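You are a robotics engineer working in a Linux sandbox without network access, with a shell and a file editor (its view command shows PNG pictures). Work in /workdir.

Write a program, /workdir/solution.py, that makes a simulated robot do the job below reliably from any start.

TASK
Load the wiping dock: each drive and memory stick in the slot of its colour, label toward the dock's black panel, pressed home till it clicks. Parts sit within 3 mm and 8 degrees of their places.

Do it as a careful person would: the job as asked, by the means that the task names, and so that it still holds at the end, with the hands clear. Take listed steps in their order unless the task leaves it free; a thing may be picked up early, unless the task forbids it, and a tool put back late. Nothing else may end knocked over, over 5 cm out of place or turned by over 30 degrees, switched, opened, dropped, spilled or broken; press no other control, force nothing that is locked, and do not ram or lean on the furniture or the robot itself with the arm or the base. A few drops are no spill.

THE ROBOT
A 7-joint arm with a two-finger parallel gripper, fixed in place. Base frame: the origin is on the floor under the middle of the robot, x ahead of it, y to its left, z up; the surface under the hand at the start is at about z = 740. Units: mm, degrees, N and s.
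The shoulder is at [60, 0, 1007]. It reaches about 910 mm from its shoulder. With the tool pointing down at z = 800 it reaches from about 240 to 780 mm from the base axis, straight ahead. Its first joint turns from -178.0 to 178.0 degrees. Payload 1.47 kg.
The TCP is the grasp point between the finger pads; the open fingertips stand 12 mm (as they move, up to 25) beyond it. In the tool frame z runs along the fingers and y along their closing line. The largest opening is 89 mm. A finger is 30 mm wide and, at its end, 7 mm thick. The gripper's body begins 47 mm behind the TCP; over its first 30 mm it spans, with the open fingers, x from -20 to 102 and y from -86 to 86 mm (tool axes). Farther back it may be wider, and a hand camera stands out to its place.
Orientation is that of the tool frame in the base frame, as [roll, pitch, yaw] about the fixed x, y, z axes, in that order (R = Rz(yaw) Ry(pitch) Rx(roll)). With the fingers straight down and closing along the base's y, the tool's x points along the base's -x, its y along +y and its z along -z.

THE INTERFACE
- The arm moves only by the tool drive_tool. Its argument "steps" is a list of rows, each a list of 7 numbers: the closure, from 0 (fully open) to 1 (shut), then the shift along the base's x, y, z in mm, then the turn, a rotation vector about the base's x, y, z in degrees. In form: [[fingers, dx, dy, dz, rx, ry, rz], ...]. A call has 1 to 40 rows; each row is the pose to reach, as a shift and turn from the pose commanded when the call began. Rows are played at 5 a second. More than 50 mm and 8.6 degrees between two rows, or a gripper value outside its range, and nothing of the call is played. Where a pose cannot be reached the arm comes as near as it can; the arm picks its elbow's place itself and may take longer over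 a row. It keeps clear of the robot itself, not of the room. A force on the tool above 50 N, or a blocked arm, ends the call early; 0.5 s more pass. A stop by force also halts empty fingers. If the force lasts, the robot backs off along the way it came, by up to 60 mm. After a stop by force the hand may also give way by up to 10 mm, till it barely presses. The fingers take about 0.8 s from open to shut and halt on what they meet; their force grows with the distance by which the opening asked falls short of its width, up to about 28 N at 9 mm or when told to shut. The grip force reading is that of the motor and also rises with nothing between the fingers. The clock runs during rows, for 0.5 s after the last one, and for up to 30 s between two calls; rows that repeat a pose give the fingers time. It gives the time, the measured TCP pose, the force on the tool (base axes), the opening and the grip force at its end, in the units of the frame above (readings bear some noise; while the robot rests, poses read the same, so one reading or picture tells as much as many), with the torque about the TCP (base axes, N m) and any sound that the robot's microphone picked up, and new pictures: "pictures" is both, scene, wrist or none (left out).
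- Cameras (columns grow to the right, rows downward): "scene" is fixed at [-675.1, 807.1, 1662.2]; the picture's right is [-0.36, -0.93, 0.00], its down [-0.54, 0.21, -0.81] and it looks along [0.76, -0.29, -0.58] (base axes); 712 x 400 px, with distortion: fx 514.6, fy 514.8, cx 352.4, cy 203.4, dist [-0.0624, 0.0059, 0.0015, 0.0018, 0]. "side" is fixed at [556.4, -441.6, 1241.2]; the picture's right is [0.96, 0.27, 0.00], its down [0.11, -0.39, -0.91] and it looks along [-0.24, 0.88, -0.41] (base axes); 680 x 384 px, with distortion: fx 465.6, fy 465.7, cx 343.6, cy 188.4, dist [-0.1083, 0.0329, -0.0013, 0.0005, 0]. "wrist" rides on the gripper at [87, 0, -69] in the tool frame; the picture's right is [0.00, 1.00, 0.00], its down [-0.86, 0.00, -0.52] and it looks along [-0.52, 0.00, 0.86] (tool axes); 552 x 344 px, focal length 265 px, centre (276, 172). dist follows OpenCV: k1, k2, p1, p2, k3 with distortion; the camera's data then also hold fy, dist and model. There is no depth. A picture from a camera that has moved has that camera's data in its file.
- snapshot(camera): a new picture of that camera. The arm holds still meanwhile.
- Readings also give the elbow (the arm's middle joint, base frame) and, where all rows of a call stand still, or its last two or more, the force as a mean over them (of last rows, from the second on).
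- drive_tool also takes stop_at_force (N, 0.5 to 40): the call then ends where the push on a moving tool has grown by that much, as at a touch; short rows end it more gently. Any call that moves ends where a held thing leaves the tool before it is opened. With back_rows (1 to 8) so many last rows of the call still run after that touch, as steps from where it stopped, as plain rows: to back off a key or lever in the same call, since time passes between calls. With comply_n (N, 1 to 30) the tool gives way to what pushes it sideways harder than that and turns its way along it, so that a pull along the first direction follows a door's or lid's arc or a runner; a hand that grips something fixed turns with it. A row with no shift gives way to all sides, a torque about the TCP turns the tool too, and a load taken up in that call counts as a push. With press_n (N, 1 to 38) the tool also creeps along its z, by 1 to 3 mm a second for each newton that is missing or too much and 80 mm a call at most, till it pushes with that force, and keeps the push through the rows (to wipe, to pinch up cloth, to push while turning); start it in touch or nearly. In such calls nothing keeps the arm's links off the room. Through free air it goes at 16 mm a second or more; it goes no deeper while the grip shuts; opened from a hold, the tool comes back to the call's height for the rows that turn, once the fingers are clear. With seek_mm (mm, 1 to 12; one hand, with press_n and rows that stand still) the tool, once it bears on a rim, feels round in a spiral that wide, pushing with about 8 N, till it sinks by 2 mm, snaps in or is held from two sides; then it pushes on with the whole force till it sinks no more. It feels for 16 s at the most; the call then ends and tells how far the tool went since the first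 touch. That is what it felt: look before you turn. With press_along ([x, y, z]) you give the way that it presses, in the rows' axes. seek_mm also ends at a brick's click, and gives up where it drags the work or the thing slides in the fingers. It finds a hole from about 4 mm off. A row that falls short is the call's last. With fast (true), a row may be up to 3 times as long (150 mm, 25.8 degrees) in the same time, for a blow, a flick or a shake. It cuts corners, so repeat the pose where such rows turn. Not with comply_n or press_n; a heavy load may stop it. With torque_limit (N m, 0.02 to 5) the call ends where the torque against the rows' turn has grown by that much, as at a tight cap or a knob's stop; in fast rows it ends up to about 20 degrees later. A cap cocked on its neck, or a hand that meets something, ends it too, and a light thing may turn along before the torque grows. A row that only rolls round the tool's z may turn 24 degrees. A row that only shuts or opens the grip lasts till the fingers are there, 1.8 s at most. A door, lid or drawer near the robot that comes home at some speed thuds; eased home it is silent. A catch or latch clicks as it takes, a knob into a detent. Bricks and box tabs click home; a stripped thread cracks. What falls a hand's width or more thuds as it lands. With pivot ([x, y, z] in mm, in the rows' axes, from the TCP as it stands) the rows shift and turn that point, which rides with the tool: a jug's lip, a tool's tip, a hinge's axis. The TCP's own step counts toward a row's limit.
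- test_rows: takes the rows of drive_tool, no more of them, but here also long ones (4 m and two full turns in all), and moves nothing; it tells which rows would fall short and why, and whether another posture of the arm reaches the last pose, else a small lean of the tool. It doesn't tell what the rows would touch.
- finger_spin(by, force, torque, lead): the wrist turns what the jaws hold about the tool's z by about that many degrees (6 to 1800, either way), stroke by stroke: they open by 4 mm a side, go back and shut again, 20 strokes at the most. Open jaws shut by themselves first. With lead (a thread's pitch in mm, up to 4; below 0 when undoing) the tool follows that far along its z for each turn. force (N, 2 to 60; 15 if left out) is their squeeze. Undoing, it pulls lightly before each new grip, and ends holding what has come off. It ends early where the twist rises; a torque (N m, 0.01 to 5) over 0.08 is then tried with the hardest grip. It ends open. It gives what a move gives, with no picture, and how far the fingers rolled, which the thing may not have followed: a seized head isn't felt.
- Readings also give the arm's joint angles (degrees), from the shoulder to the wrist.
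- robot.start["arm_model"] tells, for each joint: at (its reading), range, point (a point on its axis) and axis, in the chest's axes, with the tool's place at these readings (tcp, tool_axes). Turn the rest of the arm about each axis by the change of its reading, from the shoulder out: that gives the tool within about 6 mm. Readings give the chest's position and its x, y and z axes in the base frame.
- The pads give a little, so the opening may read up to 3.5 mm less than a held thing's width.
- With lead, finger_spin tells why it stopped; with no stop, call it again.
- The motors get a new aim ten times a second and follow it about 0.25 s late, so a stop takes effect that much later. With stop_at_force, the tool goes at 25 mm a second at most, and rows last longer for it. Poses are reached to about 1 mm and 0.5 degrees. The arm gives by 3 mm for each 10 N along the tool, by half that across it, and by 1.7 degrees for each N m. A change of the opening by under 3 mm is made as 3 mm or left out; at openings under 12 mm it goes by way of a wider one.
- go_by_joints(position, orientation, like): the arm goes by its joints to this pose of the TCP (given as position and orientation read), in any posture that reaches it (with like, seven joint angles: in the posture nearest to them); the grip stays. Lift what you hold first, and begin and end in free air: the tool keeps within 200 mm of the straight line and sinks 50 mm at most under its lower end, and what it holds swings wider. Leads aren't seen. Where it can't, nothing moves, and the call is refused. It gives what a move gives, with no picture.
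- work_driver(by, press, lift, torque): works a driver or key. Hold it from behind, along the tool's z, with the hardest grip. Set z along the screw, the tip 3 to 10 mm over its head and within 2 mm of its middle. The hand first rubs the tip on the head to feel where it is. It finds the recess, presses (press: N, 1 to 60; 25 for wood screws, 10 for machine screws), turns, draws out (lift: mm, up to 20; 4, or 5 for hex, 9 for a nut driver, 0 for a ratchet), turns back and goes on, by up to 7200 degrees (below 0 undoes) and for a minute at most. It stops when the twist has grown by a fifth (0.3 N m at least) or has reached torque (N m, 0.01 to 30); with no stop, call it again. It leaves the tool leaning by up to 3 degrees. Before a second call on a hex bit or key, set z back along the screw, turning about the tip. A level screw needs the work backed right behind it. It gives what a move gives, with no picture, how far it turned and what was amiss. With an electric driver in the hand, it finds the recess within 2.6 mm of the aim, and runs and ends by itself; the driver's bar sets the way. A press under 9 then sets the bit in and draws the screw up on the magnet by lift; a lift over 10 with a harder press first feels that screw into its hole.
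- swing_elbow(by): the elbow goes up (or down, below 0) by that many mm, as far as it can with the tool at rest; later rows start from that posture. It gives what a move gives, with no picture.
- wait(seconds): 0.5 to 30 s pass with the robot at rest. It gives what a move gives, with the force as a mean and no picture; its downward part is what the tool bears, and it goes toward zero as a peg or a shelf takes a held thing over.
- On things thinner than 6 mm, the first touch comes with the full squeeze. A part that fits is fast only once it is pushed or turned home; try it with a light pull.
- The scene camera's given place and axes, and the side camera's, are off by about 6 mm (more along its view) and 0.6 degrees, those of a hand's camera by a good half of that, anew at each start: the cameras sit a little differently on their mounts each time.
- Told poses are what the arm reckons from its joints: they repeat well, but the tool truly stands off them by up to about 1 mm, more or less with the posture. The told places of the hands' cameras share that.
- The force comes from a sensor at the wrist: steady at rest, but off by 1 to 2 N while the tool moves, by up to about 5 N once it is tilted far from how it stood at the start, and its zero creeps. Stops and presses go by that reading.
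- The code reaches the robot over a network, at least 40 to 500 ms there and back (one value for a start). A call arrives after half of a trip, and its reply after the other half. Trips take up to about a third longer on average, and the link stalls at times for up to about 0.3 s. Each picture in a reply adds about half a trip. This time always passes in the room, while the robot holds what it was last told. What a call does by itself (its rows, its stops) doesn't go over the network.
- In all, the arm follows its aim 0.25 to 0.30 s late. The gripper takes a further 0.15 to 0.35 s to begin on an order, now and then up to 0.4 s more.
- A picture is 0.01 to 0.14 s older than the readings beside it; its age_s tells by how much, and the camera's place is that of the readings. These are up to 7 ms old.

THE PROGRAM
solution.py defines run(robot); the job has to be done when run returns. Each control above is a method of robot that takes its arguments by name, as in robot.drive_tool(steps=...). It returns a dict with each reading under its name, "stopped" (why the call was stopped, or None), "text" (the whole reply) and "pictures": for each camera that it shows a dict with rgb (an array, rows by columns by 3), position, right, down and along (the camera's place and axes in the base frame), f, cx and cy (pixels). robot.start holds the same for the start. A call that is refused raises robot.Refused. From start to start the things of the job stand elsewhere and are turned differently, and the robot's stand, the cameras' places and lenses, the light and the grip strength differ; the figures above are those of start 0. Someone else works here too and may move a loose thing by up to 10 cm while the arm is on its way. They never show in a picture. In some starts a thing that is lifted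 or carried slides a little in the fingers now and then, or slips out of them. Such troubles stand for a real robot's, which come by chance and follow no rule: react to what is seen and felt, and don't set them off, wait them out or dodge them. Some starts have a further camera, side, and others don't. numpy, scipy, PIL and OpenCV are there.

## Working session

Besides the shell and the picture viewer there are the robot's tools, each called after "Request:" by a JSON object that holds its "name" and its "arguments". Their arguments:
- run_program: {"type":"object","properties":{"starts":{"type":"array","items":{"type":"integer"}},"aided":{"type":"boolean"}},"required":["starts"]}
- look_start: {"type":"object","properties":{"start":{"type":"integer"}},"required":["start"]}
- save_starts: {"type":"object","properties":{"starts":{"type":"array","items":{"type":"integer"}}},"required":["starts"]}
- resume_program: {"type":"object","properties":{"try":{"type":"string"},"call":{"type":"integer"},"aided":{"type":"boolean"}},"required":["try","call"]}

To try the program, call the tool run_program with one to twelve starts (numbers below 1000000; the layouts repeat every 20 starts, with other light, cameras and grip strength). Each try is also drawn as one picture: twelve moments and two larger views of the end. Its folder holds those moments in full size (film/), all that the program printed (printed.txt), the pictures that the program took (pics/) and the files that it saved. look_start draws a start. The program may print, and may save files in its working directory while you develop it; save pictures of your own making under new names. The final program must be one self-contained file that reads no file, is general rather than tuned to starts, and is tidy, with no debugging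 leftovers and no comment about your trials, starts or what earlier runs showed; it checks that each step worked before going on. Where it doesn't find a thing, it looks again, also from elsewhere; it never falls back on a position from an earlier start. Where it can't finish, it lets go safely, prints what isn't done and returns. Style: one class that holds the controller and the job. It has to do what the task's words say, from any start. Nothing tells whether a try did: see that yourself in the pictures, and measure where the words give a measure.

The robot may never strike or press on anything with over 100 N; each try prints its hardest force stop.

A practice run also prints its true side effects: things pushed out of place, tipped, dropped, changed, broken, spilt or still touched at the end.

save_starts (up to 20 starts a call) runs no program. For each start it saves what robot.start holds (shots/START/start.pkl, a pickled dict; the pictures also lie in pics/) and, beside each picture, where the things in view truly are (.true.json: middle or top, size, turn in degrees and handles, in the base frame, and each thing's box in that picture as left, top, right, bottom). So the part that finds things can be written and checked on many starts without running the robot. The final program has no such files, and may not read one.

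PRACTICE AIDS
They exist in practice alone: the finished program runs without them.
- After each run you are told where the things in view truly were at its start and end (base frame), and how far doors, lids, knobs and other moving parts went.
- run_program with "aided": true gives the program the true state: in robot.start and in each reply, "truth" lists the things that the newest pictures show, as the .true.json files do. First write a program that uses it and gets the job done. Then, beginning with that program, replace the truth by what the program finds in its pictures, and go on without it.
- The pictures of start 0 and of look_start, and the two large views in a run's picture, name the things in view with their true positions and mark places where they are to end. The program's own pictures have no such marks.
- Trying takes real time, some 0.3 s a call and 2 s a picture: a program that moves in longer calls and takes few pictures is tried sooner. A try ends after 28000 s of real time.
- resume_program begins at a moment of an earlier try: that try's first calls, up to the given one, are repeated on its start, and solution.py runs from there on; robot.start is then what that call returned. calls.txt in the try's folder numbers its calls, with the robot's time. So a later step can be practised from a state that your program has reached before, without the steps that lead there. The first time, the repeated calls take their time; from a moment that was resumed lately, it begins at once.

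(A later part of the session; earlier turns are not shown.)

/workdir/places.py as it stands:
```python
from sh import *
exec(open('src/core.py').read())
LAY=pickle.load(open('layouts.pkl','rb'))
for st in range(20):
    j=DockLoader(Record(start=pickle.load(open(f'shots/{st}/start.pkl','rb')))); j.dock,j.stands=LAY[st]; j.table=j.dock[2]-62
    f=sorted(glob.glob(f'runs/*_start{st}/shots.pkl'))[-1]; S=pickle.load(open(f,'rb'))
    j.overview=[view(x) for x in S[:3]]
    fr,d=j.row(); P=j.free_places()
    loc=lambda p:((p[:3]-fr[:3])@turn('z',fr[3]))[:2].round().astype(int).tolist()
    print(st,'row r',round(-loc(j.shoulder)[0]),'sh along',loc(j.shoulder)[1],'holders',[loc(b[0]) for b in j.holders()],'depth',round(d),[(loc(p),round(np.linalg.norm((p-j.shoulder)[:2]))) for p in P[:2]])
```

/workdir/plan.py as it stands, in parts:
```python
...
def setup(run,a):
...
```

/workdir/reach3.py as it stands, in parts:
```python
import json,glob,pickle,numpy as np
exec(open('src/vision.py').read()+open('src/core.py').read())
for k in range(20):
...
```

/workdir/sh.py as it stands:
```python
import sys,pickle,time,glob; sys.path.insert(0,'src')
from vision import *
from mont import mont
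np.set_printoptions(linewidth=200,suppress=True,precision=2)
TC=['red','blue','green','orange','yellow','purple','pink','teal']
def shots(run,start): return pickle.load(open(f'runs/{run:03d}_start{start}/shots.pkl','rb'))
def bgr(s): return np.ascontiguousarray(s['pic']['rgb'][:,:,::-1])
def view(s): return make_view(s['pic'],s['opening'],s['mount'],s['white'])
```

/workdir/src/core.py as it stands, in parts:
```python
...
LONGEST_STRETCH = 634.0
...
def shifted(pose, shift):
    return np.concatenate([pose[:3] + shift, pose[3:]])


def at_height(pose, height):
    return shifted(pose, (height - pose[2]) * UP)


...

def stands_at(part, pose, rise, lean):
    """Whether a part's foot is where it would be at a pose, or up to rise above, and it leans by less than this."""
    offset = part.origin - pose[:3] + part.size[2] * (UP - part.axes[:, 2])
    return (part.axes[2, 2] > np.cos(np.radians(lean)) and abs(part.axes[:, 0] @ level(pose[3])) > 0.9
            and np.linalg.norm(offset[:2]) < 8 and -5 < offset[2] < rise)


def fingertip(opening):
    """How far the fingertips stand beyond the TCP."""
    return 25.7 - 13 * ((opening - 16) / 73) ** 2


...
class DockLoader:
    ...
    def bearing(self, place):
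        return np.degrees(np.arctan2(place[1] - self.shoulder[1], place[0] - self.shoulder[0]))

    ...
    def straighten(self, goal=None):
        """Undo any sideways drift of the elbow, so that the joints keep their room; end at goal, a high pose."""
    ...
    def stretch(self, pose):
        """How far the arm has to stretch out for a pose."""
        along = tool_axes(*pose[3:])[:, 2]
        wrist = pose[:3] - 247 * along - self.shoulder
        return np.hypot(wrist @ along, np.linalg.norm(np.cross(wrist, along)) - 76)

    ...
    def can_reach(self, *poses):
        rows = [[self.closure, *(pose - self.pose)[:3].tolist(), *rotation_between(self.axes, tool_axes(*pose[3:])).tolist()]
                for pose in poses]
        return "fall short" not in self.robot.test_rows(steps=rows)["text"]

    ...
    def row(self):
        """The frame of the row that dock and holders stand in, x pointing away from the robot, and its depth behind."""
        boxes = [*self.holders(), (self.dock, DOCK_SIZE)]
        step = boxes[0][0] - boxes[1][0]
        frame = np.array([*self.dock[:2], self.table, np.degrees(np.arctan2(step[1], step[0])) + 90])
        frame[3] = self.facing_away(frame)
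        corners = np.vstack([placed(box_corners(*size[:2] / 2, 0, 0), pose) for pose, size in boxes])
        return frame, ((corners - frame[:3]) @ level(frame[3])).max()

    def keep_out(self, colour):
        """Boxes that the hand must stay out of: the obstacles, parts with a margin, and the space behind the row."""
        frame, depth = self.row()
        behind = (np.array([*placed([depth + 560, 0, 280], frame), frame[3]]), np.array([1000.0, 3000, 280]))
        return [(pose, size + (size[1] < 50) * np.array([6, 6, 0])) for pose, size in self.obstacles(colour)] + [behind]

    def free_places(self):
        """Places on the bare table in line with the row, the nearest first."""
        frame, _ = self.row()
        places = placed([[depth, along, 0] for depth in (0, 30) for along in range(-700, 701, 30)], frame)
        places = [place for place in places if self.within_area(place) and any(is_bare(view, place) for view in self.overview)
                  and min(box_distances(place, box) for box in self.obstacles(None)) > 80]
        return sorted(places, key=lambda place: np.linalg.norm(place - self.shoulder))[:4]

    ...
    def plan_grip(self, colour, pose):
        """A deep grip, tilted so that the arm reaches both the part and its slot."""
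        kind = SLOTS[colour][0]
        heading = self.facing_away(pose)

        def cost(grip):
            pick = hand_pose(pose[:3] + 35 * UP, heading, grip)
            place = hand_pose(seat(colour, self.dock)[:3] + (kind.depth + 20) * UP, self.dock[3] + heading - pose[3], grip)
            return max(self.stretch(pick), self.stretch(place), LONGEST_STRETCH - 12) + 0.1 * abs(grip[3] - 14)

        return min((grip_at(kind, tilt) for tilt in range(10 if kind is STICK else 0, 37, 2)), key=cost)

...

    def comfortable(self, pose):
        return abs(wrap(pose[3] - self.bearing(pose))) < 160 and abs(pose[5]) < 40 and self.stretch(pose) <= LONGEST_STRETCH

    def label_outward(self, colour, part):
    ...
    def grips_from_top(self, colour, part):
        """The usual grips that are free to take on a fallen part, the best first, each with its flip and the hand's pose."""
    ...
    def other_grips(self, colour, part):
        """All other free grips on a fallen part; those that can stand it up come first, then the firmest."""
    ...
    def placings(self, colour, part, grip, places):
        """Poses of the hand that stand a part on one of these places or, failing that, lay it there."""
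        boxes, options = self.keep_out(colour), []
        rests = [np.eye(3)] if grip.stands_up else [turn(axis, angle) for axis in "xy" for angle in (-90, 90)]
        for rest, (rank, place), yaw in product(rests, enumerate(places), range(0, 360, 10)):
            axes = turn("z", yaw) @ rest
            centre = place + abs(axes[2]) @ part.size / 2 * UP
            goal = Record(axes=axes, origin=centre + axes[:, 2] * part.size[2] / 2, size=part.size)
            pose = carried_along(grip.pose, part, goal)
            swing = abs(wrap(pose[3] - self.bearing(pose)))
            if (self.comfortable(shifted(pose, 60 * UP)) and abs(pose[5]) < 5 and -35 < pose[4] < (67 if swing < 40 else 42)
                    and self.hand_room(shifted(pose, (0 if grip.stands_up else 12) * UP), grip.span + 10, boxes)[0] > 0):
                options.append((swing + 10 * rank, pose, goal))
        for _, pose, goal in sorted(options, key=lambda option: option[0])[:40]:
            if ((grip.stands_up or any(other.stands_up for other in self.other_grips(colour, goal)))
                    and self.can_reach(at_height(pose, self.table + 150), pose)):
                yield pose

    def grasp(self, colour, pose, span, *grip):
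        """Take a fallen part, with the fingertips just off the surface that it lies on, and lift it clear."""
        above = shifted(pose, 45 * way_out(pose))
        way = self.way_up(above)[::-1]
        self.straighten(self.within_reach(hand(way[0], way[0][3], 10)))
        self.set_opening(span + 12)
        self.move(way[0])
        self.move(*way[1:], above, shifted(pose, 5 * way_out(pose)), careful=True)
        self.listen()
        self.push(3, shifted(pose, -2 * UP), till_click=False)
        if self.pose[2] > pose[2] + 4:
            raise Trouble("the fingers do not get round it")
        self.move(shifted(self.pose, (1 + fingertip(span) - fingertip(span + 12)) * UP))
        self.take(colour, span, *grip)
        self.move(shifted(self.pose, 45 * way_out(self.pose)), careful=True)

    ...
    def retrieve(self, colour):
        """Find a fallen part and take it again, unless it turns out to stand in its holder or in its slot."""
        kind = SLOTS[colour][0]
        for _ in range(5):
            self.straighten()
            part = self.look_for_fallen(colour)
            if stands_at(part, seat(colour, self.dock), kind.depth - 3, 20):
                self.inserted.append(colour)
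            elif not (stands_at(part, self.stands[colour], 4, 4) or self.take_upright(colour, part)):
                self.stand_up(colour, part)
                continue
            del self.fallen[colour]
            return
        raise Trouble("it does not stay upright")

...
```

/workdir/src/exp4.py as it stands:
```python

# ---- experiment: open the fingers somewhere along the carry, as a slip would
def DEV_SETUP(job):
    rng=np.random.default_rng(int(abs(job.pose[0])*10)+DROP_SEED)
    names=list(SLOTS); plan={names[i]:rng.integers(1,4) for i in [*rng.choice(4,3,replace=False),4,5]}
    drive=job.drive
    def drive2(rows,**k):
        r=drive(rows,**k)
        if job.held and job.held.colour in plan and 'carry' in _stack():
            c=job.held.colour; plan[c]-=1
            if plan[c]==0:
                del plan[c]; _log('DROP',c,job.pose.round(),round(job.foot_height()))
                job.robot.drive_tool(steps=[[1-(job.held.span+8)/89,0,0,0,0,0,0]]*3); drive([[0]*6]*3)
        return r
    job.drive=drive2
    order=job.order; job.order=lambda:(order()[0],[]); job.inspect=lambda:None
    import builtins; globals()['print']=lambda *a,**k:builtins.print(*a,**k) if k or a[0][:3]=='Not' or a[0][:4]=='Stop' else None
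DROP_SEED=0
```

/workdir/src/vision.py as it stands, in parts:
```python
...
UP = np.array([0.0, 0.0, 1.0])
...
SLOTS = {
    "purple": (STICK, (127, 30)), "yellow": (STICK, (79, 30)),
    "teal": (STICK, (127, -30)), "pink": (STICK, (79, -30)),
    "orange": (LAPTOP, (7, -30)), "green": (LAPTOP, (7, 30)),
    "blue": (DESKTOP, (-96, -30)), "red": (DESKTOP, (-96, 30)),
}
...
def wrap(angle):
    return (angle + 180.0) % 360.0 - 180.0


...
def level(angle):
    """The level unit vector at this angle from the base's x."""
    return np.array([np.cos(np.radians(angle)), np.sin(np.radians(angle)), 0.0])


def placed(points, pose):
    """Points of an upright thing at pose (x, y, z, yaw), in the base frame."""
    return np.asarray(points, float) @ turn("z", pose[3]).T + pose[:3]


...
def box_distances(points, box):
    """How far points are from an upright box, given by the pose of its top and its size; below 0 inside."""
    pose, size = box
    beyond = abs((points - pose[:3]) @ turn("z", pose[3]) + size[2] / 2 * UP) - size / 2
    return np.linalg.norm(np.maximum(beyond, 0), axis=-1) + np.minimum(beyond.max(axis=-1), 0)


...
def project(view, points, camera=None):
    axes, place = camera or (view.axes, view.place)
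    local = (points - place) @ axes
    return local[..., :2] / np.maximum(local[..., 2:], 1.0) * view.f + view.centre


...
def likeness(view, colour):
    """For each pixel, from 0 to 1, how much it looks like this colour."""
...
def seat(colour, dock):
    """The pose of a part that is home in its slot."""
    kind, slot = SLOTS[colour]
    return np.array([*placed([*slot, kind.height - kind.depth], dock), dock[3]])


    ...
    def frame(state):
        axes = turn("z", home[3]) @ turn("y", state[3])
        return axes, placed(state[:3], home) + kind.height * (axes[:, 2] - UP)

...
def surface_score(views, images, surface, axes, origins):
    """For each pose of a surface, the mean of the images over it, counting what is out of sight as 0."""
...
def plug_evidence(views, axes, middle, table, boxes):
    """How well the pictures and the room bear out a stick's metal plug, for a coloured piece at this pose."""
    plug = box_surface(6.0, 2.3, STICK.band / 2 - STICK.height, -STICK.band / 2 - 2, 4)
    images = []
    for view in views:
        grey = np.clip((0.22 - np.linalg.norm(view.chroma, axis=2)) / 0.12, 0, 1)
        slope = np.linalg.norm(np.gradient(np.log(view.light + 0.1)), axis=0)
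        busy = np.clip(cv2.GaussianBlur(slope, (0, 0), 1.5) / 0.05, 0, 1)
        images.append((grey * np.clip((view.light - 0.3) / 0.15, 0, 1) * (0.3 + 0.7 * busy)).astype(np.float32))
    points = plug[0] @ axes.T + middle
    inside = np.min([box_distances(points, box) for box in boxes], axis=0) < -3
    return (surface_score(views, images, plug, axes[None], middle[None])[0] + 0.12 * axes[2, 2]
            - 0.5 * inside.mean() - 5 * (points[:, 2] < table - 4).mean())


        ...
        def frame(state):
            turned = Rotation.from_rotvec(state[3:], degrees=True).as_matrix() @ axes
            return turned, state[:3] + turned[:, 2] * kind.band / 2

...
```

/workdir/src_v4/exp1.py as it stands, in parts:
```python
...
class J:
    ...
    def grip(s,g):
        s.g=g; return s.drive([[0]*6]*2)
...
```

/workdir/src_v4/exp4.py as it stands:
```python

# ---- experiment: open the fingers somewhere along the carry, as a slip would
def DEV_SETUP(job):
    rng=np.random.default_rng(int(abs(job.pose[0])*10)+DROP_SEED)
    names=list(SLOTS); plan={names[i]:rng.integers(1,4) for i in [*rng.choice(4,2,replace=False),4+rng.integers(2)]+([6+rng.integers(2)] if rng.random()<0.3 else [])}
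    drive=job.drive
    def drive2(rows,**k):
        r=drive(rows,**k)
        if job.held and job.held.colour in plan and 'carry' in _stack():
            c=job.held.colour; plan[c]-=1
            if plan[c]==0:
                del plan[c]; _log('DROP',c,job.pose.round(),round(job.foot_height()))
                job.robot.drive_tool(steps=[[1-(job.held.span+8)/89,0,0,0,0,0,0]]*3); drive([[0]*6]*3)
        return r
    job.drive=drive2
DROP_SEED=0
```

View /workdir/pics/a.png

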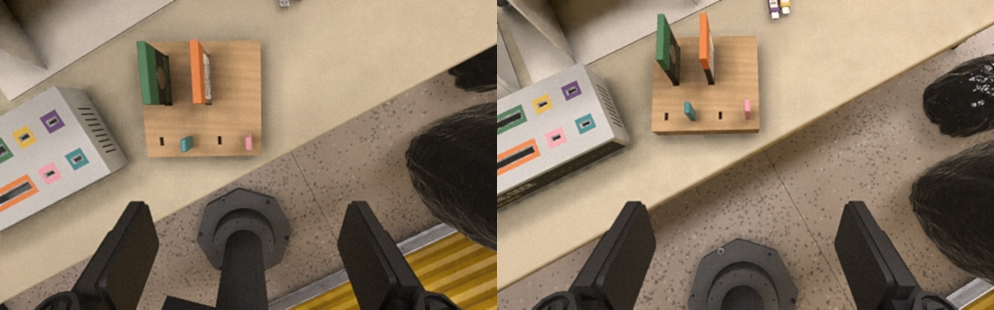

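```bash
cd /workdir && python - <<'EOF'
import re
p='src/core.py'; s=open(p).read()
old=s[s.index('def stands_at('):s.index('def fingertip(')]
new='''def stands_at(part, kind, pose, rise, lean):
    """Whether a part's foot is where it would be at a pose, or up to rise above, and it leans by less than this."""
    upward = part.axes[:, 2] * np.sign(part.axes[2, 2])
    offset = part.middle - (kind.height - kind.band / 2) * upward - pose[:3] + kind.height * UP
    return (upward[2] > np.cos(np.radians(lean)) and abs(part.axes[:, 0] @ level(pose[3])) > 0.9
            and np.linalg.norm(offset[:2]) < 8 and -5 < offset[2] < rise)


'''
s=s.replace(old,new)
s=s.replace("stands_at(part, seat(colour, self.dock), kind.depth - 3, 20)","stands_at(part, kind, seat(colour, self.dock), kind.depth - 3, 20)")
s=s.replace("stands_at(part, self.stands[colour], 4, 4)","stands_at(part, kind, self.stands[colour], 4, 4)")
s=s.replace('''        """The frame of the row that dock and holders stand in, x pointing away from the robot, and its depth behind."""''','''        """The frame of the row that dock and holders stand in, x pointing away from the robot; the x of its front and back."""''')
s=s.replace('''        return frame, ((corners - frame[:3]) @ level(frame[3])).max()
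''','''        depths = (corners - frame[:3]) @ level(frame[3])
        return frame, depths.min(), depths.max()
''')
s=s.replace('''        frame, depth = self.row()
        behind = (np.array([*placed([depth + 560, 0, 280], frame), frame[3]])''','''        frame, _, back = self.row()
        behind = (np.array([*placed([back + 560, 0, 280], frame), frame[3]])''')
s=s.replace('''        frame, _ = self.row()
        places = placed([[depth, along, 0] for depth in (0, 30) for along in range(-700, 701, 30)], frame)''','''        frame, front, _ = self.row()
        places = placed([[front + depth, along, 0] for depth in (80, 110, 140) for along in range(-700, 701, 20)], frame)''')
s=s.replace('''    def comfortable(self, pose):
        return abs(wrap(pose[3] - self.bearing(pose))) < 160 and abs(pose[5]) < 40 and self.stretch(pose) <= LONGEST_STRETCH
''','''    def comfortable(self, pose, slack=0):
        return (abs(wrap(pose[3] - self.bearing(pose))) < 160 - slack and abs(pose[5]) < 40
                and self.stretch(pose) <= LONGEST_STRETCH - slack)
''')
old=s[s.index("        for _, pose, goal in sorted(options, key=lambda option: option[0])[:40]:"):s.index("    def grasp(")]
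new='''        for _, pose, goal in sorted(options, key=lambda option: option[0])[:40]:
            if grip.stands_up:
                next_grips = (pose for _, _, pose in self.grips_from_top(colour, goal))
            else:
                next_grips = (other.pose for other in self.other_grips(colour, goal) if other.stands_up)
            if (any(self.comfortable(shifted(next_grip, 50 * UP), slack=10) for next_grip in next_grips)
                    and self.can_reach(at_height(pose, self.table + 150), pose)):
                yield pose

'''
s=s.replace(old,new)
s=s.replace('''        kind = SLOTS[colour][0]
        for _ in range(5):
            self.straighten()''','''        kind = SLOTS[colour][0]
        for _ in range(6):
            self.straighten()''')
open(p,'w').write(s)
p='src/vision.py'; s=open(p).read()
s=s.replace('''    inside = np.min([box_distances(points, box) for box in boxes], axis=0) < -3
    return (surface_score(views, images, plug, axes[None], middle[None])[0] + 0.12 * axes[2, 2]
            - 0.5 * inside.mean() - 5''','''    inside = np.min([box_distances(points, box) for box in boxes], axis=0) < -3
    in_a_slot = axes[2, 2] > 0.9 and inside.mean() > 0.3
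    return (surface_score(views, images, plug, axes[None], middle[None])[0] + 0.12 * axes[2, 2]
            + (0.3 if in_a_slot else -0.5 * inside.mean()) - 5''')
open(p,'w').write(s)
EOF
sed -i 's/fr,d=j.row()/fr,f0,d=j.row()/; s/for st in range(20)/for st in range(20)/; s/f=sorted(glob.glob(f.runs\/\*_start{st}\/shots.pkl.))\[-1\]/f=sorted(glob.glob(f"runs\/*_start{st}\/shots.pkl") or ["-"])[-1]\n    if f=="-": continue\n    pass/' places.py; ls runs | tr '\n' ' '; OMP_NUM_THREADS=1 python places.py | cut -c1-150;  OMP_NUM_THREADS=1 python plan.py 17 8:pink:0 13:yellow:6 13:yellow:0 13:yellow:2 13:yellow:3 13:yellow:4 13:yellow:5 8:yellow:0 7:teal:2
```

```text
002_start3 003_start0 004_start0 004_start1 004_start13 004_start16 004_start17 004_start2 004_start3 004_start4 004_start5 004_start9 005_start0 006_start0 006_start1 007_start2 007_start3 007_start4 007_start5 007_start6 007_start7 008_start10 008_start2 008_start3 008_start4 008_start7 008_start8 009_start10 009_start11 009_start12 009_start13 009_start14 009_start15 009_start16 009_start18 009_start19 009_start2 010_start0 010_start1 010_start13 010_start14 010_start4 010_start5 011_start10 011_start5 012_start0 012_start11 012_start13 012_start16 012_start18 012_start19 013_start2 013_start3 013_start6 013_start7 013_start8 014_start0 014_start2 014_start3 015_start2 015_start4 015_start6 015_start8 016_start12 016_start6 016_start8 016_start9 017_start13 017_start7 017_start8 0 row r 520 sh along -161 holders [[-35, -348], [-35, 268]] depth 72 [([-59, -520], 584), ([-59, -540], 597)]
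1 row r 523 sh along -184 holders [[-25, -355], [-25, 310]] depth 86 [([-57, -560], 599), ([-27, -540], 611)]
2 row r 537 sh along -126 holders [[27, -322], [27, 290]] depth 135 [([-55, -520], 623), ([-55, -540], 636)]
3 row r 578 sh along -181 holders [[8, -299], [8, 347]] depth 124 [([-14, -480], 639), ([-14, -500], 648)]
4 row r 485 sh along -47 holders [[11, -346], [11, 271]] depth 112 [([-11, -540], 684), ([19, -520], 692)]
5 row r 412 sh along -45 holders [[-30, -292], [-30, 272]] depth 86 [([-40, -480], 572), ([-40, -500], 588)]
6 row r 458 sh along -119 holders [[-4, -331], [-4, 271]] depth 101 [([-30, -520], 587), ([-30, -540], 601)]
7 row r 511 sh along -14 holders [[2, -286], [2, 320]] depth 109 [([-29, -460], 657), ([-29, -480], 670)]
8 row r 587 sh along -85 holders [[-60, -320], [-60, 291]] depth 80 [([-98, -500], 642), ([-98, -520], 655)]
9 row r 424 sh along -64 holders [[-54, -318], [-54, 300]] depth 74 [([-74, -500], 558), ([-74, -520], 574)]
10 row r 589 sh along -91 holders [[-7, -308], [-7, 327]] depth 84 [([-18, -480], 691), ([-18, -500], 703)]
11 row r 561 sh along -183 holders [[-16, -319], [-16, 308]] depth 101 [([-27, -500], 621), ([-27, -520], 632)]
12 row r 454 sh along -113 holders [[-1, -293], [-1, 277]] depth 90 [([-12, -480], 575), ([-12, -500], 588)]
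13 row r 474 sh along -179 holders [[41, -332], [41, 348]] depth 143 [([-24, -500], 553), ([-24, -520], 565)]
14 row r 442 sh along -96 holders [[19, -345], [19, 298]] depth 133 [([-16, -560], 630), ([14, -540], 637)]
15 row r 449 sh along -85 holders [[13, -332], [13, 300]] depth 115 [([-9, -520], 619), ([-9, -540], 633)]
16 row r 479 sh along -207 holders [[23, -328], [23, 298]] depth 116 [([1, -500], 562), ([1, -520], 573)]
18 row r 520 sh along -155 holders [[2, -343], [2, 310]] depth 98 [([-14, -520], 624), ([-14, -540], 636)]
19 row r 581 sh along -153 holders [[13, -351], [13, 258]] depth 115 [([-10, -540], 690), ([-10, -560], 701)]
8:pink:0 centre [556. 145. 785.] up [0. 0. 1.] share 0.86 true ([557.0, 146.0, 786.0], 0)
   top [556. 145. 803.  18.  12.  -0.]
13:yellow:6 centre [641.  68. 770.] up [ 0. -0. -1.] share 0.44 true ([638.0, 78.0, 744.0], 90)
   216 grips, no plan [([641.0, 68.0, 770.0, 9.0, 0.0, -0.0], False), ([641.0, 68.0, 770.0, 9.0, -5.0, -0.0], False)]
13:yellow:0 centre [382. 300. 771.] up [ 0. -0. -1.] share 0.40 true ([388.0, 308.0, 744.0], 90)
   144 grips, no plan [([382.0, 300.0, 785.0, 149.0, 5.0, 0.0], False), ([382.0, 300.0, 785.0, -31.0, -5.0, -0.0], False)]
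13:yellow:2 centre [378. 311. 751.] up [ 0.87  0.38 -0.3 ] share 0.47 true ([377.0, 310.0, 744.0], 90)
   6 grips lay span 56.0 cost 2.7 [387. 306. 771. -66.   0. -18.] -> [623.  80. 764.  10. -23.   0.]
13:yellow:3 centre [368. 301. 759.] up [-0.46  0.64 -0.61] share 0.54 true ([358.0, 305.0, 744.0], 90)
   94 grips lay span 18.1 cost 2.6 [ 381.  292.  786. -156.   15.  -27.] -> [580.  72. 760.  10.  59.  -0.]
13:yellow:4 centre [359. 299. 743.] up [-0. -1. -0.] share 0.55 true ([359.0, 297.0, 744.0], 90)
   2 grips lay span 56.0 cost 2.8 [371. 288. 761. -42. -10.  -0.] -> [624.  80. 761.  10. -10.   0.]
13:yellow:5 centre [357. 296. 743.] up [ 0.  1. -0.] share 0.59 true ([356.0, 295.0, 744.0], 90)
   3 grips lay span 56.0 cost 2.6 [368. 284. 760. -48.  -5.  -0.] -> [624.  80. 760.  10.  -5.   0.]
8:yellow:0 centre [539. 210. 799.] up [0. 0. 1.] share 0.88 true ([540.0, 210.0, 798.0], 0)
   247 grips stand span 18.1 cost 1.3 [539. 210. 811. -45.  25.  -0.] -> [698.  77. 780.  10.  25.  -0.]
7:teal:2 centre [739. -29. 744.] up [-0.  1. -0.] share 1.00 true ([738.0, -29.0, 744.0], 90)
   193 grips lay span 18.1 cost 1.3 [ 739.  -29.  766. -110.    0.    0.] -> [715. -48. 766.  30.  -0.  -0.]
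```

```bash
cd /workdir && cat fv.py; grep -n "^CHROMA" -A16 src/vision.py; grep -n "^def likeness" -A26 src/vision.py; grep -n "^def colour_spots" -A28 src/vision.py;  grep -n "^def bridge_label" -A18 src/vision.py; grep -n "^def surface_score" -A16 src/vision.py
cat > fl.py <<'EOF'
# fl.py RUN st:col:k : crops of the look views with likeness
from plan import *
j,c,part,t,V,ss=setup(int(sys.argv[1]),sys.argv[2])
rows=[]
for v in V:
    p=project(v,np.array(t['centre'],float)[None])[0].round().astype(int); x,y=p
    def crop(im):
        im=np.pad(im,((40,40),(40,40),(0,0))); return cv2.resize(im[y:y+80,x:x+80],None,fx=3,fy=3,interpolation=cv2.INTER_NEAREST)
    rgb=np.clip(v.source[0]['rgb'],0,255).astype(np.uint8); L=(np.dstack([likeness(v,c)]*3)*255).astype(np.uint8)
    rows.append(np.vstack([crop(rgb),crop(L)]))
    print(v.chroma[y-6:y+7,x-6:x+7].reshape(-1,3)[np.argmax(likeness(v,c)[y-6:y+7,x-6:x+7])].round(2), v.chroma[y+25,x].round(2))
cv2.imwrite('pics/a.png',np.hstack(rows)[...,::-1])
EOF
OMP_NUM_THREADS=1 python fl.py 17 13:yellow:6
```

```text
# fv.py run start:colour[:k] ... : first views of a fallen part
from sh import *
L=[]
for a in sys.argv[2:]:
    st,c,*k=a.split(':'); S=shots(int(sys.argv[1]),int(st)); I=[i for i,s in enumerate(S) if 'look_for_fallen' in s['tag'] and s['colour']==c]
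    k=int(k[0]) if k else 0; print(a,I[::4]); L+=[bgr(S[i]) for i in I[4*k:4*k+4][::2]]
mont('pics/a.png',L,min(len(L),4) if len(L)!=6 else 3,0.9)
47:CHROMA = {
48-    "purple": [(0.16, -0.20), (0.25, -0.22), (0.26, -0.10)],
49-    "yellow": [(0.08, 0.48), (0.13, 0.75), (0.19, 1.05)],
50-    "teal": [(-0.25, -0.15), (-0.33, -0.15), (-0.47, -0.28)],
51-    "pink": [(0.19, 0.05), (0.28, 0.13), (0.34, 0.32)],
52-    "orange": [(0.34, 0.56), (0.39, 0.70), (0.44, 0.95)],
53-    "green": [(-0.26, 0.04), (-0.32, 0.07), (-0.33, 0.17)],
54-    "blue": [(-0.07, -0.30), (-0.15, -0.40), (-0.20, -0.48)],
55-    "red": [(0.54, 0.33), (0.66, 0.43), (0.82, 0.55)],
56-}
57-
58-SQUARE_TURNS = Rotation.create_group("O").as_matrix()
59-SIDES = np.array([[1.0, 0, 0], [-1, 0, 0], [0, 1, 0], [0, -1, 0]])
60-
61-
62-# ---------------------------------------------------------------- geometry
63-
166:def likeness(view, colour):
167-    """For each pixel, from 0 to 1, how much it looks like this colour."""
168-    if colour not in view.likeness:
169-        line = np.array(CHROMA[colour], np.float32)
170-        distance = np.full(view.light.shape, np.inf, np.float32)
171-        for start, step in zip(line, np.diff(line, axis=0)):
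172-            offset = view.chroma - start
173-            along = np.clip(offset @ step / (step @ step), 0, 1)
174-            distance = np.minimum(distance, np.linalg.norm(offset - along[..., None] * step, axis=2))
175-        view.likeness[colour] = (np.clip((0.115 - distance) / 0.06, 0, 1)
176-                                 * np.clip((view.light - 0.12) / 0.06, 0, 1))
177-    return view.likeness[colour]
178-
179-
180-def find_edges(view, colour, pixels, normals, reach):
181-    """Along each outward normal, the point where the colour ends, and whether it is there."""
182-    steps = np.arange(-reach - 2.5, reach + 2.51, 0.25)
183-    lines = pixels[:, None] + normals[:, None] * steps[:, None]
184-    rgb, like = sample(view.rgb, lines), sample(likeness(view, colour), lines)
185-    middle = steps[10:-10]
186-    drop = np.maximum(like[:, :-20], like[:, 4:-16]) - np.minimum(like[:, 20:], like[:, 16:-4])
187-    slope = np.linalg.norm(rgb[:, 4:] - rgb[:, :-4], axis=2)
188-    merit = slope[:, 8:-8] * np.clip(drop, 0, 1)
189-    best = merit.argmax(axis=1)
190-    rows = np.arange(len(pixels))[:, None]
191-    window = best[:, None] + 8 + np.arange(-6, 7)
192-    weight = np.clip(slope[rows, window] - 0.4 * slope[rows, window[:, 6:7]], 0, None)
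712:def colour_spots(views, colour, near, radius, table, boxes):
713-    """Places in free space that show a colour in most of the views that see them."""
714-    cell = 2.5 + SLOTS[colour][0].thick / 10
715-    steps = np.arange(-radius, radius, cell)
716-    spots = np.stack(np.meshgrid(near[0] + steps, near[1] + steps, np.arange(table + 2, table + 230, cell)), axis=-1)
717-    spots = spots[np.linalg.norm((spots - near)[..., :2], axis=-1) < radius]
718-    spots = spots[sum(sample(likeness(view, colour) * view.clear, project(view, spots)) for view in views) > 1.3]
719-    values, in_sight = np.transpose([sightings(view, likeness(view, colour), spots) for view in views], (1, 0, 2))
720-    good = (values * in_sight).sum(axis=0) > np.maximum(0.6 * in_sight.sum(axis=0), 1.3)
721-    return spots[good & (np.min([box_distances(spots, box) for box in boxes], axis=0) > 2)]
722-
723-
724-def bridge_label(view, colour, near):
725-    """Let the label of a stick count as its colour, by filling short gaps between coloured pixels."""
726-    reach = int(15 * view.f / np.linalg.norm(view.place - near))
727-    filled = likeness(view, colour)
728-    others = np.max([likeness(view, other) for other in SLOTS if SLOTS[other][0] is not STICK], axis=0)
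729-    plain = filled * view.clear * (1 - cv2.dilate(cv2.erode(others, np.ones((2, 2), np.uint8)), np.ones((9, 9), np.uint8)))
730-    for angle in range(0, 180, 10):
731-        end = np.round(reach * level(angle)[:2]).astype(int)
732-        line = cv2.line(np.zeros((2 * reach + 1,) * 2, np.uint8), (reach - end).tolist(), (reach + end).tolist(), 1)
733-        filled = np.maximum(filled, cv2.morphologyEx(plain, cv2.MORPH_CLOSE, line | line[::-1, ::-1]))
734-    view.likeness[colour] = filled
735-
736-
737-def is_bare(view, place):
738-    """Whether a view shows nothing but an even surface round a place."""
739-    pixels = project(view, place + np.array([radius * level(angle) for radius in range(0, 71, 7) for angle in range(0, 360, 6)]))
740-    light = sample(view.light, pixels)
724:def bridge_label(view, colour, near):
725-    """Let the label of a stick count as its colour, by filling short gaps between coloured pixels."""
726-    reach = int(15 * view.f / np.linalg.norm(view.place - near))
727-    filled = likeness(view, colour)
728-    others = np.max([likeness(view, other) for other in SLOTS if SLOTS[other][0] is not STICK], axis=0)
729-    plain = filled * view.clear * (1 - cv2.dilate(cv2.erode(others, np.ones((2, 2), np.uint8)), np.ones((9, 9), np.uint8)))
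730-    for angle in range(0, 180, 10):
731-        end = np.round(reach * level(angle)[:2]).astype(int)
732-        line = cv2.line(np.zeros((2 * reach + 1,) * 2, np.uint8), (reach - end).tolist(), (reach + end).tolist(), 1)
733-        filled = np.maximum(filled, cv2.morphologyEx(plain, cv2.MORPH_CLOSE, line | line[::-1, ::-1]))
734-    view.likeness[colour] = filled
735-
736-
737-def is_bare(view, place):
738-    """Whether a view shows nothing but an even surface round a place."""
739-    pixels = project(view, place + np.array([radius * level(angle) for radius in range(0, 71, 7) for angle in range(0, 360, 6)]))
740-    light = sample(view.light, pixels)
741-    return sample(view.clear, pixels).min() > 0.99 and light.min() > 0.7 * light.max()
742-
699:def surface_score(views, images, surface, axes, origins):
700-    """For each pose of a surface, the mean of the images over it, counting what is out of sight as 0."""
701-    points = np.einsum("nij,mj->nmi", axes, surface[0]) + origins[:, None]
702-    areas = np.einsum("nij,mj->nmi", axes, surface[1])
703-    total = 0.0
704-    for view, image in zip(views, images):
705-        way = view.place - origins
706-        facing = np.maximum(np.einsum("nmi,ni->nm", areas, way / np.linalg.norm(way, axis=1, keepdims=True)), 0)
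707-        values, in_sight = sightings(view, image, points)
708-        total += (values * in_sight * facing).sum(axis=1) / np.sqrt(facing.sum(axis=1))
709-    return total / len(views) / np.sqrt(np.linalg.norm(surface[1], axis=1).sum() / 4)
710-
711-
712-def colour_spots(views, colour, near, radius, table, boxes):
713-    """Places in free space that show a colour in most of the views that see them."""
714-    cell = 2.5 + SLOTS[colour][0].thick / 10
715-    steps = np.arange(-radius, radius, cell)Traceback (most recent call last):
  File "/workdir/fl.py", line 11, in <module>
    print(v.chroma[y-6:y+7,x-6:x+7].reshape(-1,3)[np.argmax(likeness(v,c)[y-6:y+7,x-6:x+7])].round(2), v.chroma[y+25,x].round(2))
          ~~~~~~~~~~~~~~~~~~~~~~~~~~~~~~~~~^^^^^^
ValueError: cannot reshape array of size 338 into shape (3)
```

View /workdir/pics/a.png

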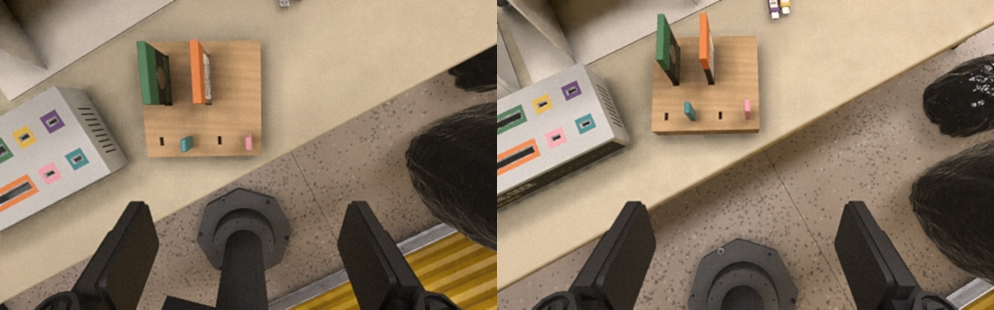

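```bash
cd /workdir && sed -i 's/reshape(-1,3)/reshape(-1,2)/' fl.py && OMP_NUM_THREADS=1 python fl.py 17 13:yellow:6
```

```text
[0.1  0.45] [0.05 0.14]
[0.11 0.46] [0.05 0.15]
[0.11 0.5 ] [0.04 0.13]
[0.11 0.46] [0.04 0.14]
```

View /workdir/pics/a.png

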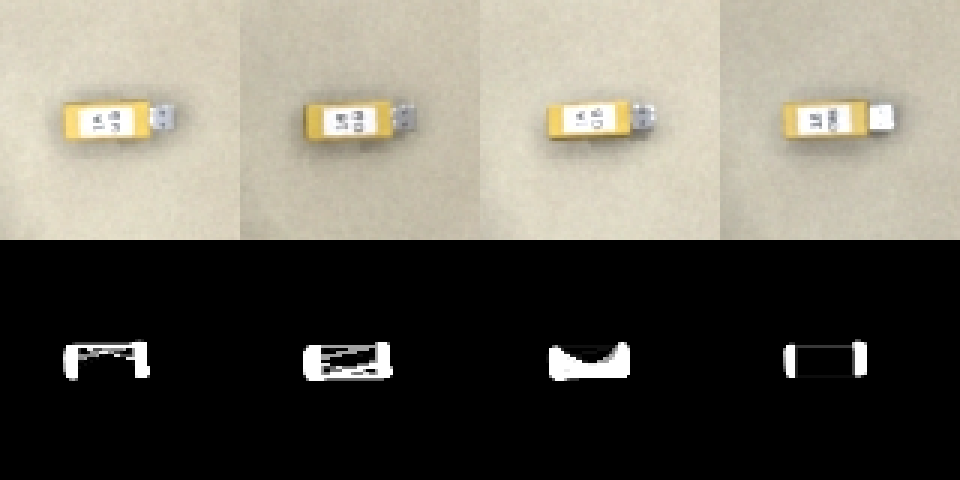

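```bash
cd /workdir && sed -i 's/reach = int(15 \* view.f/reach = int(19 * view.f/' src/vision.py && cat fall2.py | head -40; OMP_NUM_THREADS=1 python plan.py 17 13:yellow:6 13:yellow:0 13:yellow:2 13:yellow:3 13:yellow:4 7:purple:0 7:purple:4 | cut -c1-200
```

```text
# all recorded looks for fallen parts against the truth
from sh import *
import os
from multiprocessing import Pool
exec(open('src/core.py').read())
def cases():
    if os.path.exists('cases.pkl'): return pickle.load(open('cases.pkl','rb'))
    import fall
    LAY=pickle.load(open('layouts.pkl','rb')); C=[]
    for name,c,P,foot,ss in fall.drops(10,[0,1,4,5,14]):
        st=int(name.replace(c,'')); C.append(('10:'+name,st,c,P,ss,dict(LAY[st][1])))
    for f in sorted(glob.glob('runs/01[2-9]_start*/shots.pkl')+glob.glob('runs/02*_start*/shots.pkl')):
        S=pickle.load(open(f,'rb')); st=int(f.split('start')[1].split('/')[0]); run=int(f[5:8])
        for c in SLOTS:
            ss=[s for s in S if 'look_for_fallen' in s['tag'] and s['colour']==c]; seen={}
            for k in range(len(ss)//4):
                g=ss[4*k:4*k+4]; key=(tuple((g[0]['fallen'][c]/8).round()),round(g[0]['pose'][2]/30),len(g[0]['loaded']))
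                if key not in seen and g[0]['pose'][2]<1085+30*(SLOTS[c][0] is DESKTOP) and g[0]['truth']: seen[key]=1; C.append((f'{run}:{st}{c}{k}',st,c,g[0]['fallen'][c],g,g[0]['stands']))
    pickle.dump(C,open('cases.pkl','wb')); return C
def setup(a):
    name,st,c,P,ss,stands=a; s=ss[0]
    j=DockLoader(Record(start=pickle.load(open(f'shots/{st%20}/start.pkl','rb')))); j.dock=s['dock']; j.table=j.dock[2]-62; j.inserted=s['loaded']; j.stands=stands; j.fallen={**{k:0 for k in s.get('fallen',{})},c:P}; j.can_reach=lambda *a:True
    V=[view(s) for s in ss]
    for v in V: hide_seated(v,j.inserted,j.dock); hide_rim(v,c,j.dock)
    k=SLOTS[c][0]; known=[seat(o,j.dock) for o in j.inserted]+[p for o,p in stands.items() if o not in j.inserted and o!=c]
    T={tuple(t['centre']):t for s in ss for t in s['truth'] or [] if t['name']==k.name and (t['tilt']>3 or all(np.linalg.norm(p[:2]-t['centre'][:2])>6 for p in known))}
    return j,V,list(T.values())
def test(a):
    name,st,c,P,ss,stands=a; j,V,T=setup(a); t0=time.time(); k=SLOTS[c][0]
    part=find_fallen(V,c,P,100+k.height,j.table,j.obstacles(c))
    if not part: return name,c,None,T
    centre=part.origin-part.axes[:,2]*k.height/2
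    if not T: return name,c,None,'no truth'
    t=min(T,key=lambda t:np.linalg.norm(t['centre']-centre))
    return name,c,(np.linalg.norm(t['centre']-centre),np.degrees(np.arccos(np.clip(part.axes[2,2],-1,1)))-t['tilt'],part.share,time.time()-t0),t
if __name__=='__main__':
    C=[a for a in cases() if len(sys.argv)<2 or any(x in a[0] or x==SLOTS[a[2]][0].name[:3] for x in sys.argv[1:])]; ok=0;n=0
    for name,c,r,t in Pool(2).map(test,C):
        if r is None: print(name,'NONE',t if isinstance(t,str) else [x['centre'] for x in t]); continue
        good=r[0]<3.5 and abs(r[1])<5; ok+=good; n+=1
13:yellow:6 centre [639.  79. 743.] up [-0. -1. -0.] share 0.87 true ([638.0, 78.0, 744.0], 90)
   251 grips stand span 18.1 cost 2.4 [639.  79. 769. 100. -25.   0.] -> [582.  73. 767.  10.  65.   0.]
13:yellow:0 centre [387. 310. 743.] up [ 0.  1. -0.] share 0.72 true ([388.0, 308.0, 744.0], 90)
   1 grips lay span 56.0 cost 2.8 [401. 300. 761. 146.  10.   0.] -> [591.  74. 761.  10.  10.  -0.]
13:yellow:2 centre [378. 312. 743.] up [-0. -1. -0.] share 0.77 true ([377.0, 310.0, 744.0], 90)
   3 grips lay span 56.0 cost 2.8 [382. 296. 761. -74. -10.  -0.] -> [624.  80. 761.  10. -10.   0.]
13:yellow:3 centre [360. 305. 743.] up [-0.  1. -0.] share 0.56 true ([358.0, 305.0, 744.0], 90)
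   3 grips lay span 56.0 cost 2.8 [369. 291. 761. -57. -10.  -0.] -> [624.  80. 761.  10. -10.   0.]
13:yellow:4 centre [359. 300. 743.] up [-0. -1.  0.] share 0.67 true ([359.0, 297.0, 744.0], 90)
   3 grips lay span 56.0 cost 2.8 [371. 288. 761. -43. -10.   0.] -> [624.  80. 761.  10. -10.   0.]
7:purple:0 none
7:purple:4 none
```

```bash
cd /workdir && mv cases.pkl cases_old.pkl && (time OMP_NUM_THREADS=1 python fall2.py mem) 2>&1 | cut -c1-200 | tail -30; OMP_NUM_THREADS=1 python fv.py 17 7:purple:0 7:purple:2
```

```text
15:4purple0 err 10 tilt 22 share 0.42 true [436.0, 225.0, 768.0] 0 2s
15:6pink0 NONE [[508.0, 186.0, 779.0], [738.0, -405.0, 4.0]]
15:6pink1 NONE [[508.0, 186.0, 779.0], [738.0, -405.0, 4.0]]
15:6pink9 NONE [[738.0, -405.0, 4.0]]
15:6pink10 NONE [[738.0, -405.0, 4.0]]
15:6pink21 NONE [[738.0, -405.0, 4.0]]
15:6pink22 NONE [[738.0, -405.0, 4.0]]
17:7purple0 NONE [[589.0, 220.0, 744.0]]
17:7purple9 err 17 tilt 79 share 0.37 true [589.0, 220.0, 744.0] 90 3s
17:7purple10 err 13 tilt 90 share 0.32 true [589.0, 220.0, 744.0] 90 3s
17:8purple2 err 7 tilt -13 share 0.74 true [777.0, 136.0, 756.0] 103 3s
17:8purple11 err 4 tilt -0 share 0.96 true [778.0, 134.0, 748.0] 90 3s
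17:8yellow10 err 28 tilt 90 share 0.51 true [810.0, 159.0, 744.0] 90 3s
77 of 83

real	2m29.317s
user	4m35.412s
sys	0m4.125s
7:purple:0 [23, 27, 31, 35, 39, 43, 142, 146, 150, 154, 185, 189]
7:purple:2 [23, 27, 31, 35, 39, 43, 142, 146, 150, 154, 185, 189]
```

View /workdir/pics/a.png

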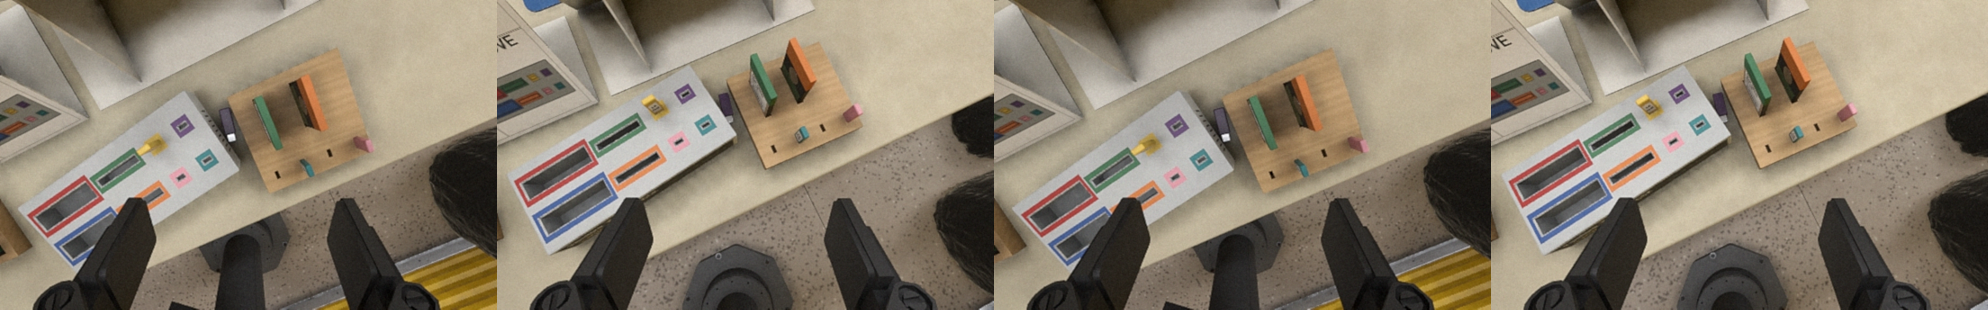

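```bash
cd /workdir && cp -r src src_v5 && cat mk.sh && ./mk.sh final && python -m pyflakes solution.py 2>&1 | head; awk 'length>130' solution.py | wc -l; awk 'length>120' solution.py | wc -l; wc -l solution.py; sed -n 1,46p solution.py
```

```text
#!/bin/sh
cd /workdir
if [ "$1" = final ]; then cat src/vision.py src/core.py > solution.py; else cat src/vision.py src/core.py src/dev.py $1 > solution.py; fi
python -m py_compile solution.py
python3.13: No module named pyflakes
6
40
1788 solution.py
"""Load the wiping dock: every drive and memory stick into the slot of its colour.

Lengths are in mm, angles in degrees, forces in N.  A part's own frame has its
origin in the middle of its top, x along its width, z up and its label toward -y.
The dock's frame has its origin in the middle of its top and its black panel
toward -y, so a part that sits right has the dock's yaw.
"""
from contextlib import suppress
from functools import cache
from itertools import product
from types import SimpleNamespace as Record

import cv2
import numpy as np
from scipy.optimize import least_squares
from scipy.spatial.transform import Rotation

UP = np.array([0.0, 0.0, 1.0])
TABLE = 740.0
DOCK_SIZE = np.array([320.0, 140.0, 62.0])
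HOLDER_HEIGHT = 30.0

DOWNWARD = np.diag([1.0, -1.0, -1.0])
PAD_CENTRE = 8.0
CAMERA_PLACE = np.array([87.0, 0.0, -69.0])
CAMERA_AXES = Rotation.from_euler("zy", [90, -31.15], degrees=True).as_matrix()

# band: height of the coloured piece; stand: its top over the table while in the holder;
# depth: how far it goes into the dock; rim: the coloured frame round its slot;
# sink: how far under its top the TCP takes it.
STICK = Record(name="memory stick", width=18.1, thick=8.0, height=56.0, band=44.0, edge=1.8,
               stand=74.0, depth=12.0, rim=(27.0, 25.5), sink=10.0)
LAPTOP = Record(name="laptop drive", width=69.8, thick=9.7, height=100.0, band=28.0, edge=0.0,
                stand=110.0, depth=28.0, rim=(85.4, 30.9), sink=27.0)
DESKTOP = Record(name="desktop drive", width=101.8, thick=26.1, height=147.0, band=41.2, edge=0.0,
                 stand=157.0, depth=40.0, rim=(117.1, 47.3), sink=21.0)

# Kind of part and place of its slot on the dock.
SLOTS = {
    "purple": (STICK, (127, 30)), "yellow": (STICK, (79, 30)),
    "teal": (STICK, (127, -30)), "pink": (STICK, (79, -30)),
    "orange": (LAPTOP, (7, -30)), "green": (LAPTOP, (7, 30)),
    "blue": (DESKTOP, (-96, -30)), "red": (DESKTOP, (-96, 30)),
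}

# Each colour as a line through the chroma plane, from its lit to its shaded look.
```

Request:
{"name": "run_program", "arguments": {"starts": [37,21]}}

```text
start 37: the program ran to its end; ended at 815 s after 534 calls; force stops 0; side effects: none; picture: runs/018_start37/film.png
truly, at the start (base frame, mm): wiping dock middle [461.0, 395.0, 771.0], turned -52.0 degrees; desktop drive middle [220.0, 610.0, 823.0], turned 51.0 degrees; desktop drive middle [274.0, 566.0, 823.0], turned -129.0 degrees; laptop drive middle [671.0, 199.0, 800.0], turned -130.0 degrees; laptop drive middle [717.0, 161.0, 800.0], turned 50.0 degrees; memory stick middle [672.0, 82.0, 786.0], turned -130.0 degrees; memory stick middle [602.0, 140.0, 786.0], turned 50.0 degrees; memory stick middle [706.0, 53.0, 786.0], turned 50.0 degrees; memory stick middle [637.0, 111.0, 786.0], turned -130.0 degrees; drive holder middle [247.0, 588.0, 755.0], turned -39.0 degrees
truly, at the end (base frame, mm): wiping dock middle [461.0, 395.0, 771.0], turned -52.0 degrees; desktop drive middle [426.0, 489.0, 836.0], turned -52.0 degrees; desktop drive middle [379.0, 452.0, 836.0], turned -52.0 degrees; laptop drive middle [489.0, 407.0, 824.0], turned -52.0 degrees; laptop drive middle [442.0, 370.0, 824.0], turned -52.0 degrees; memory stick middle [533.0, 350.0, 818.0], turned -53.0 degrees; memory stick middle [562.0, 312.0, 818.0], turned -52.0 degrees; memory stick middle [485.0, 313.0, 818.0], turned -53.0 degrees; memory stick middle [515.0, 275.0, 818.0], turned -53.0 degrees
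truly, parts that move: mailer lid turns from 90 (shut) to 0 (open) degrees: -0 at the start, -0 to -0 on the way, -0 at the end; mailer right lid wing turns from 90 (shut) to 0 (open) degrees: 0 at the start, 0 to 0 on the way, 0 at the end; mailer tuck flap turns from 90 (shut) to 0 (open) degrees: -0 at the start, -0 to -0 on the way, -0 at the end
red: it did not come out of its holder
All eight parts clicked home.

start 21: the program ran to its end; ended at 735 s after 459 calls; force stops 0; side effects: none; picture: runs/018_start21/film.png
truly, at the start (base frame, mm): wiping dock middle [286.0, 507.0, 771.0], turned -48.0 degrees; desktop drive middle [14.0, 721.0, 823.0], turned 57.0 degrees; desktop drive middle [73.0, 682.0, 823.0], turned -123.0 degrees; laptop drive middle [490.0, 295.0, 800.0], turned -113.0 degrees; laptop drive middle [545.0, 271.0, 800.0], turned 67.0 degrees; memory stick middle [524.0, 183.0, 786.0], turned -113.0 degrees; memory stick middle [441.0, 218.0, 786.0], turned 67.0 degrees; memory stick middle [566.0, 165.0, 786.0], turned 67.0 degrees; memory stick middle [483.0, 200.0, 786.0], turned -113.0 degrees; stick holder middle [524.0, 248.0, 755.0], turned -23.0 degrees
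truly, at the end (base frame, mm): wiping dock middle [286.0, 507.0, 771.0], turned -48.0 degrees; desktop drive middle [244.0, 597.0, 836.0], turned -48.0 degrees; desktop drive middle [199.0, 557.0, 836.0], turned -48.0 degrees; laptop drive middle [313.0, 521.0, 824.0], turned -48.0 degrees; laptop drive middle [269.0, 481.0, 824.0], turned -48.0 degrees; memory stick middle [362.0, 468.0, 818.0], turned -48.0 degrees; memory stick middle [394.0, 433.0, 818.0], turned -48.0 degrees; memory stick middle [317.0, 428.0, 818.0], turned -47.0 degrees; memory stick middle [350.0, 392.0, 818.0], turned -48.0 degrees; mailer leaflet middle [615.0, 487.0, 873.0], turned 135.0 degrees; stick holder middle [525.0, 248.0, 755.0], turned -23.0 degrees
truly, parts that move: mailer tuck flap turns from 90 (shut) to 0 (open) degrees: -0 at the start, -0 to -0 on the way, -0 at the end; mailer right lid wing turns from 90 (shut) to 0 (open) degrees: 0 at the start, 0 to 0 on the way, 0 at the end
All eight parts clicked home.
```

```bash
cd /workdir && sed -i 's/^DROP_SEED=0/DROP_SEED=1/; s/\[\*rng.choice(4,3,replace=False),4,5\]/[*rng.choice(4,2,replace=False),rng.integers(4,6)]/' src/exp4.py && ./mk.sh src/exp4.py
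```

```text
(no output)
```

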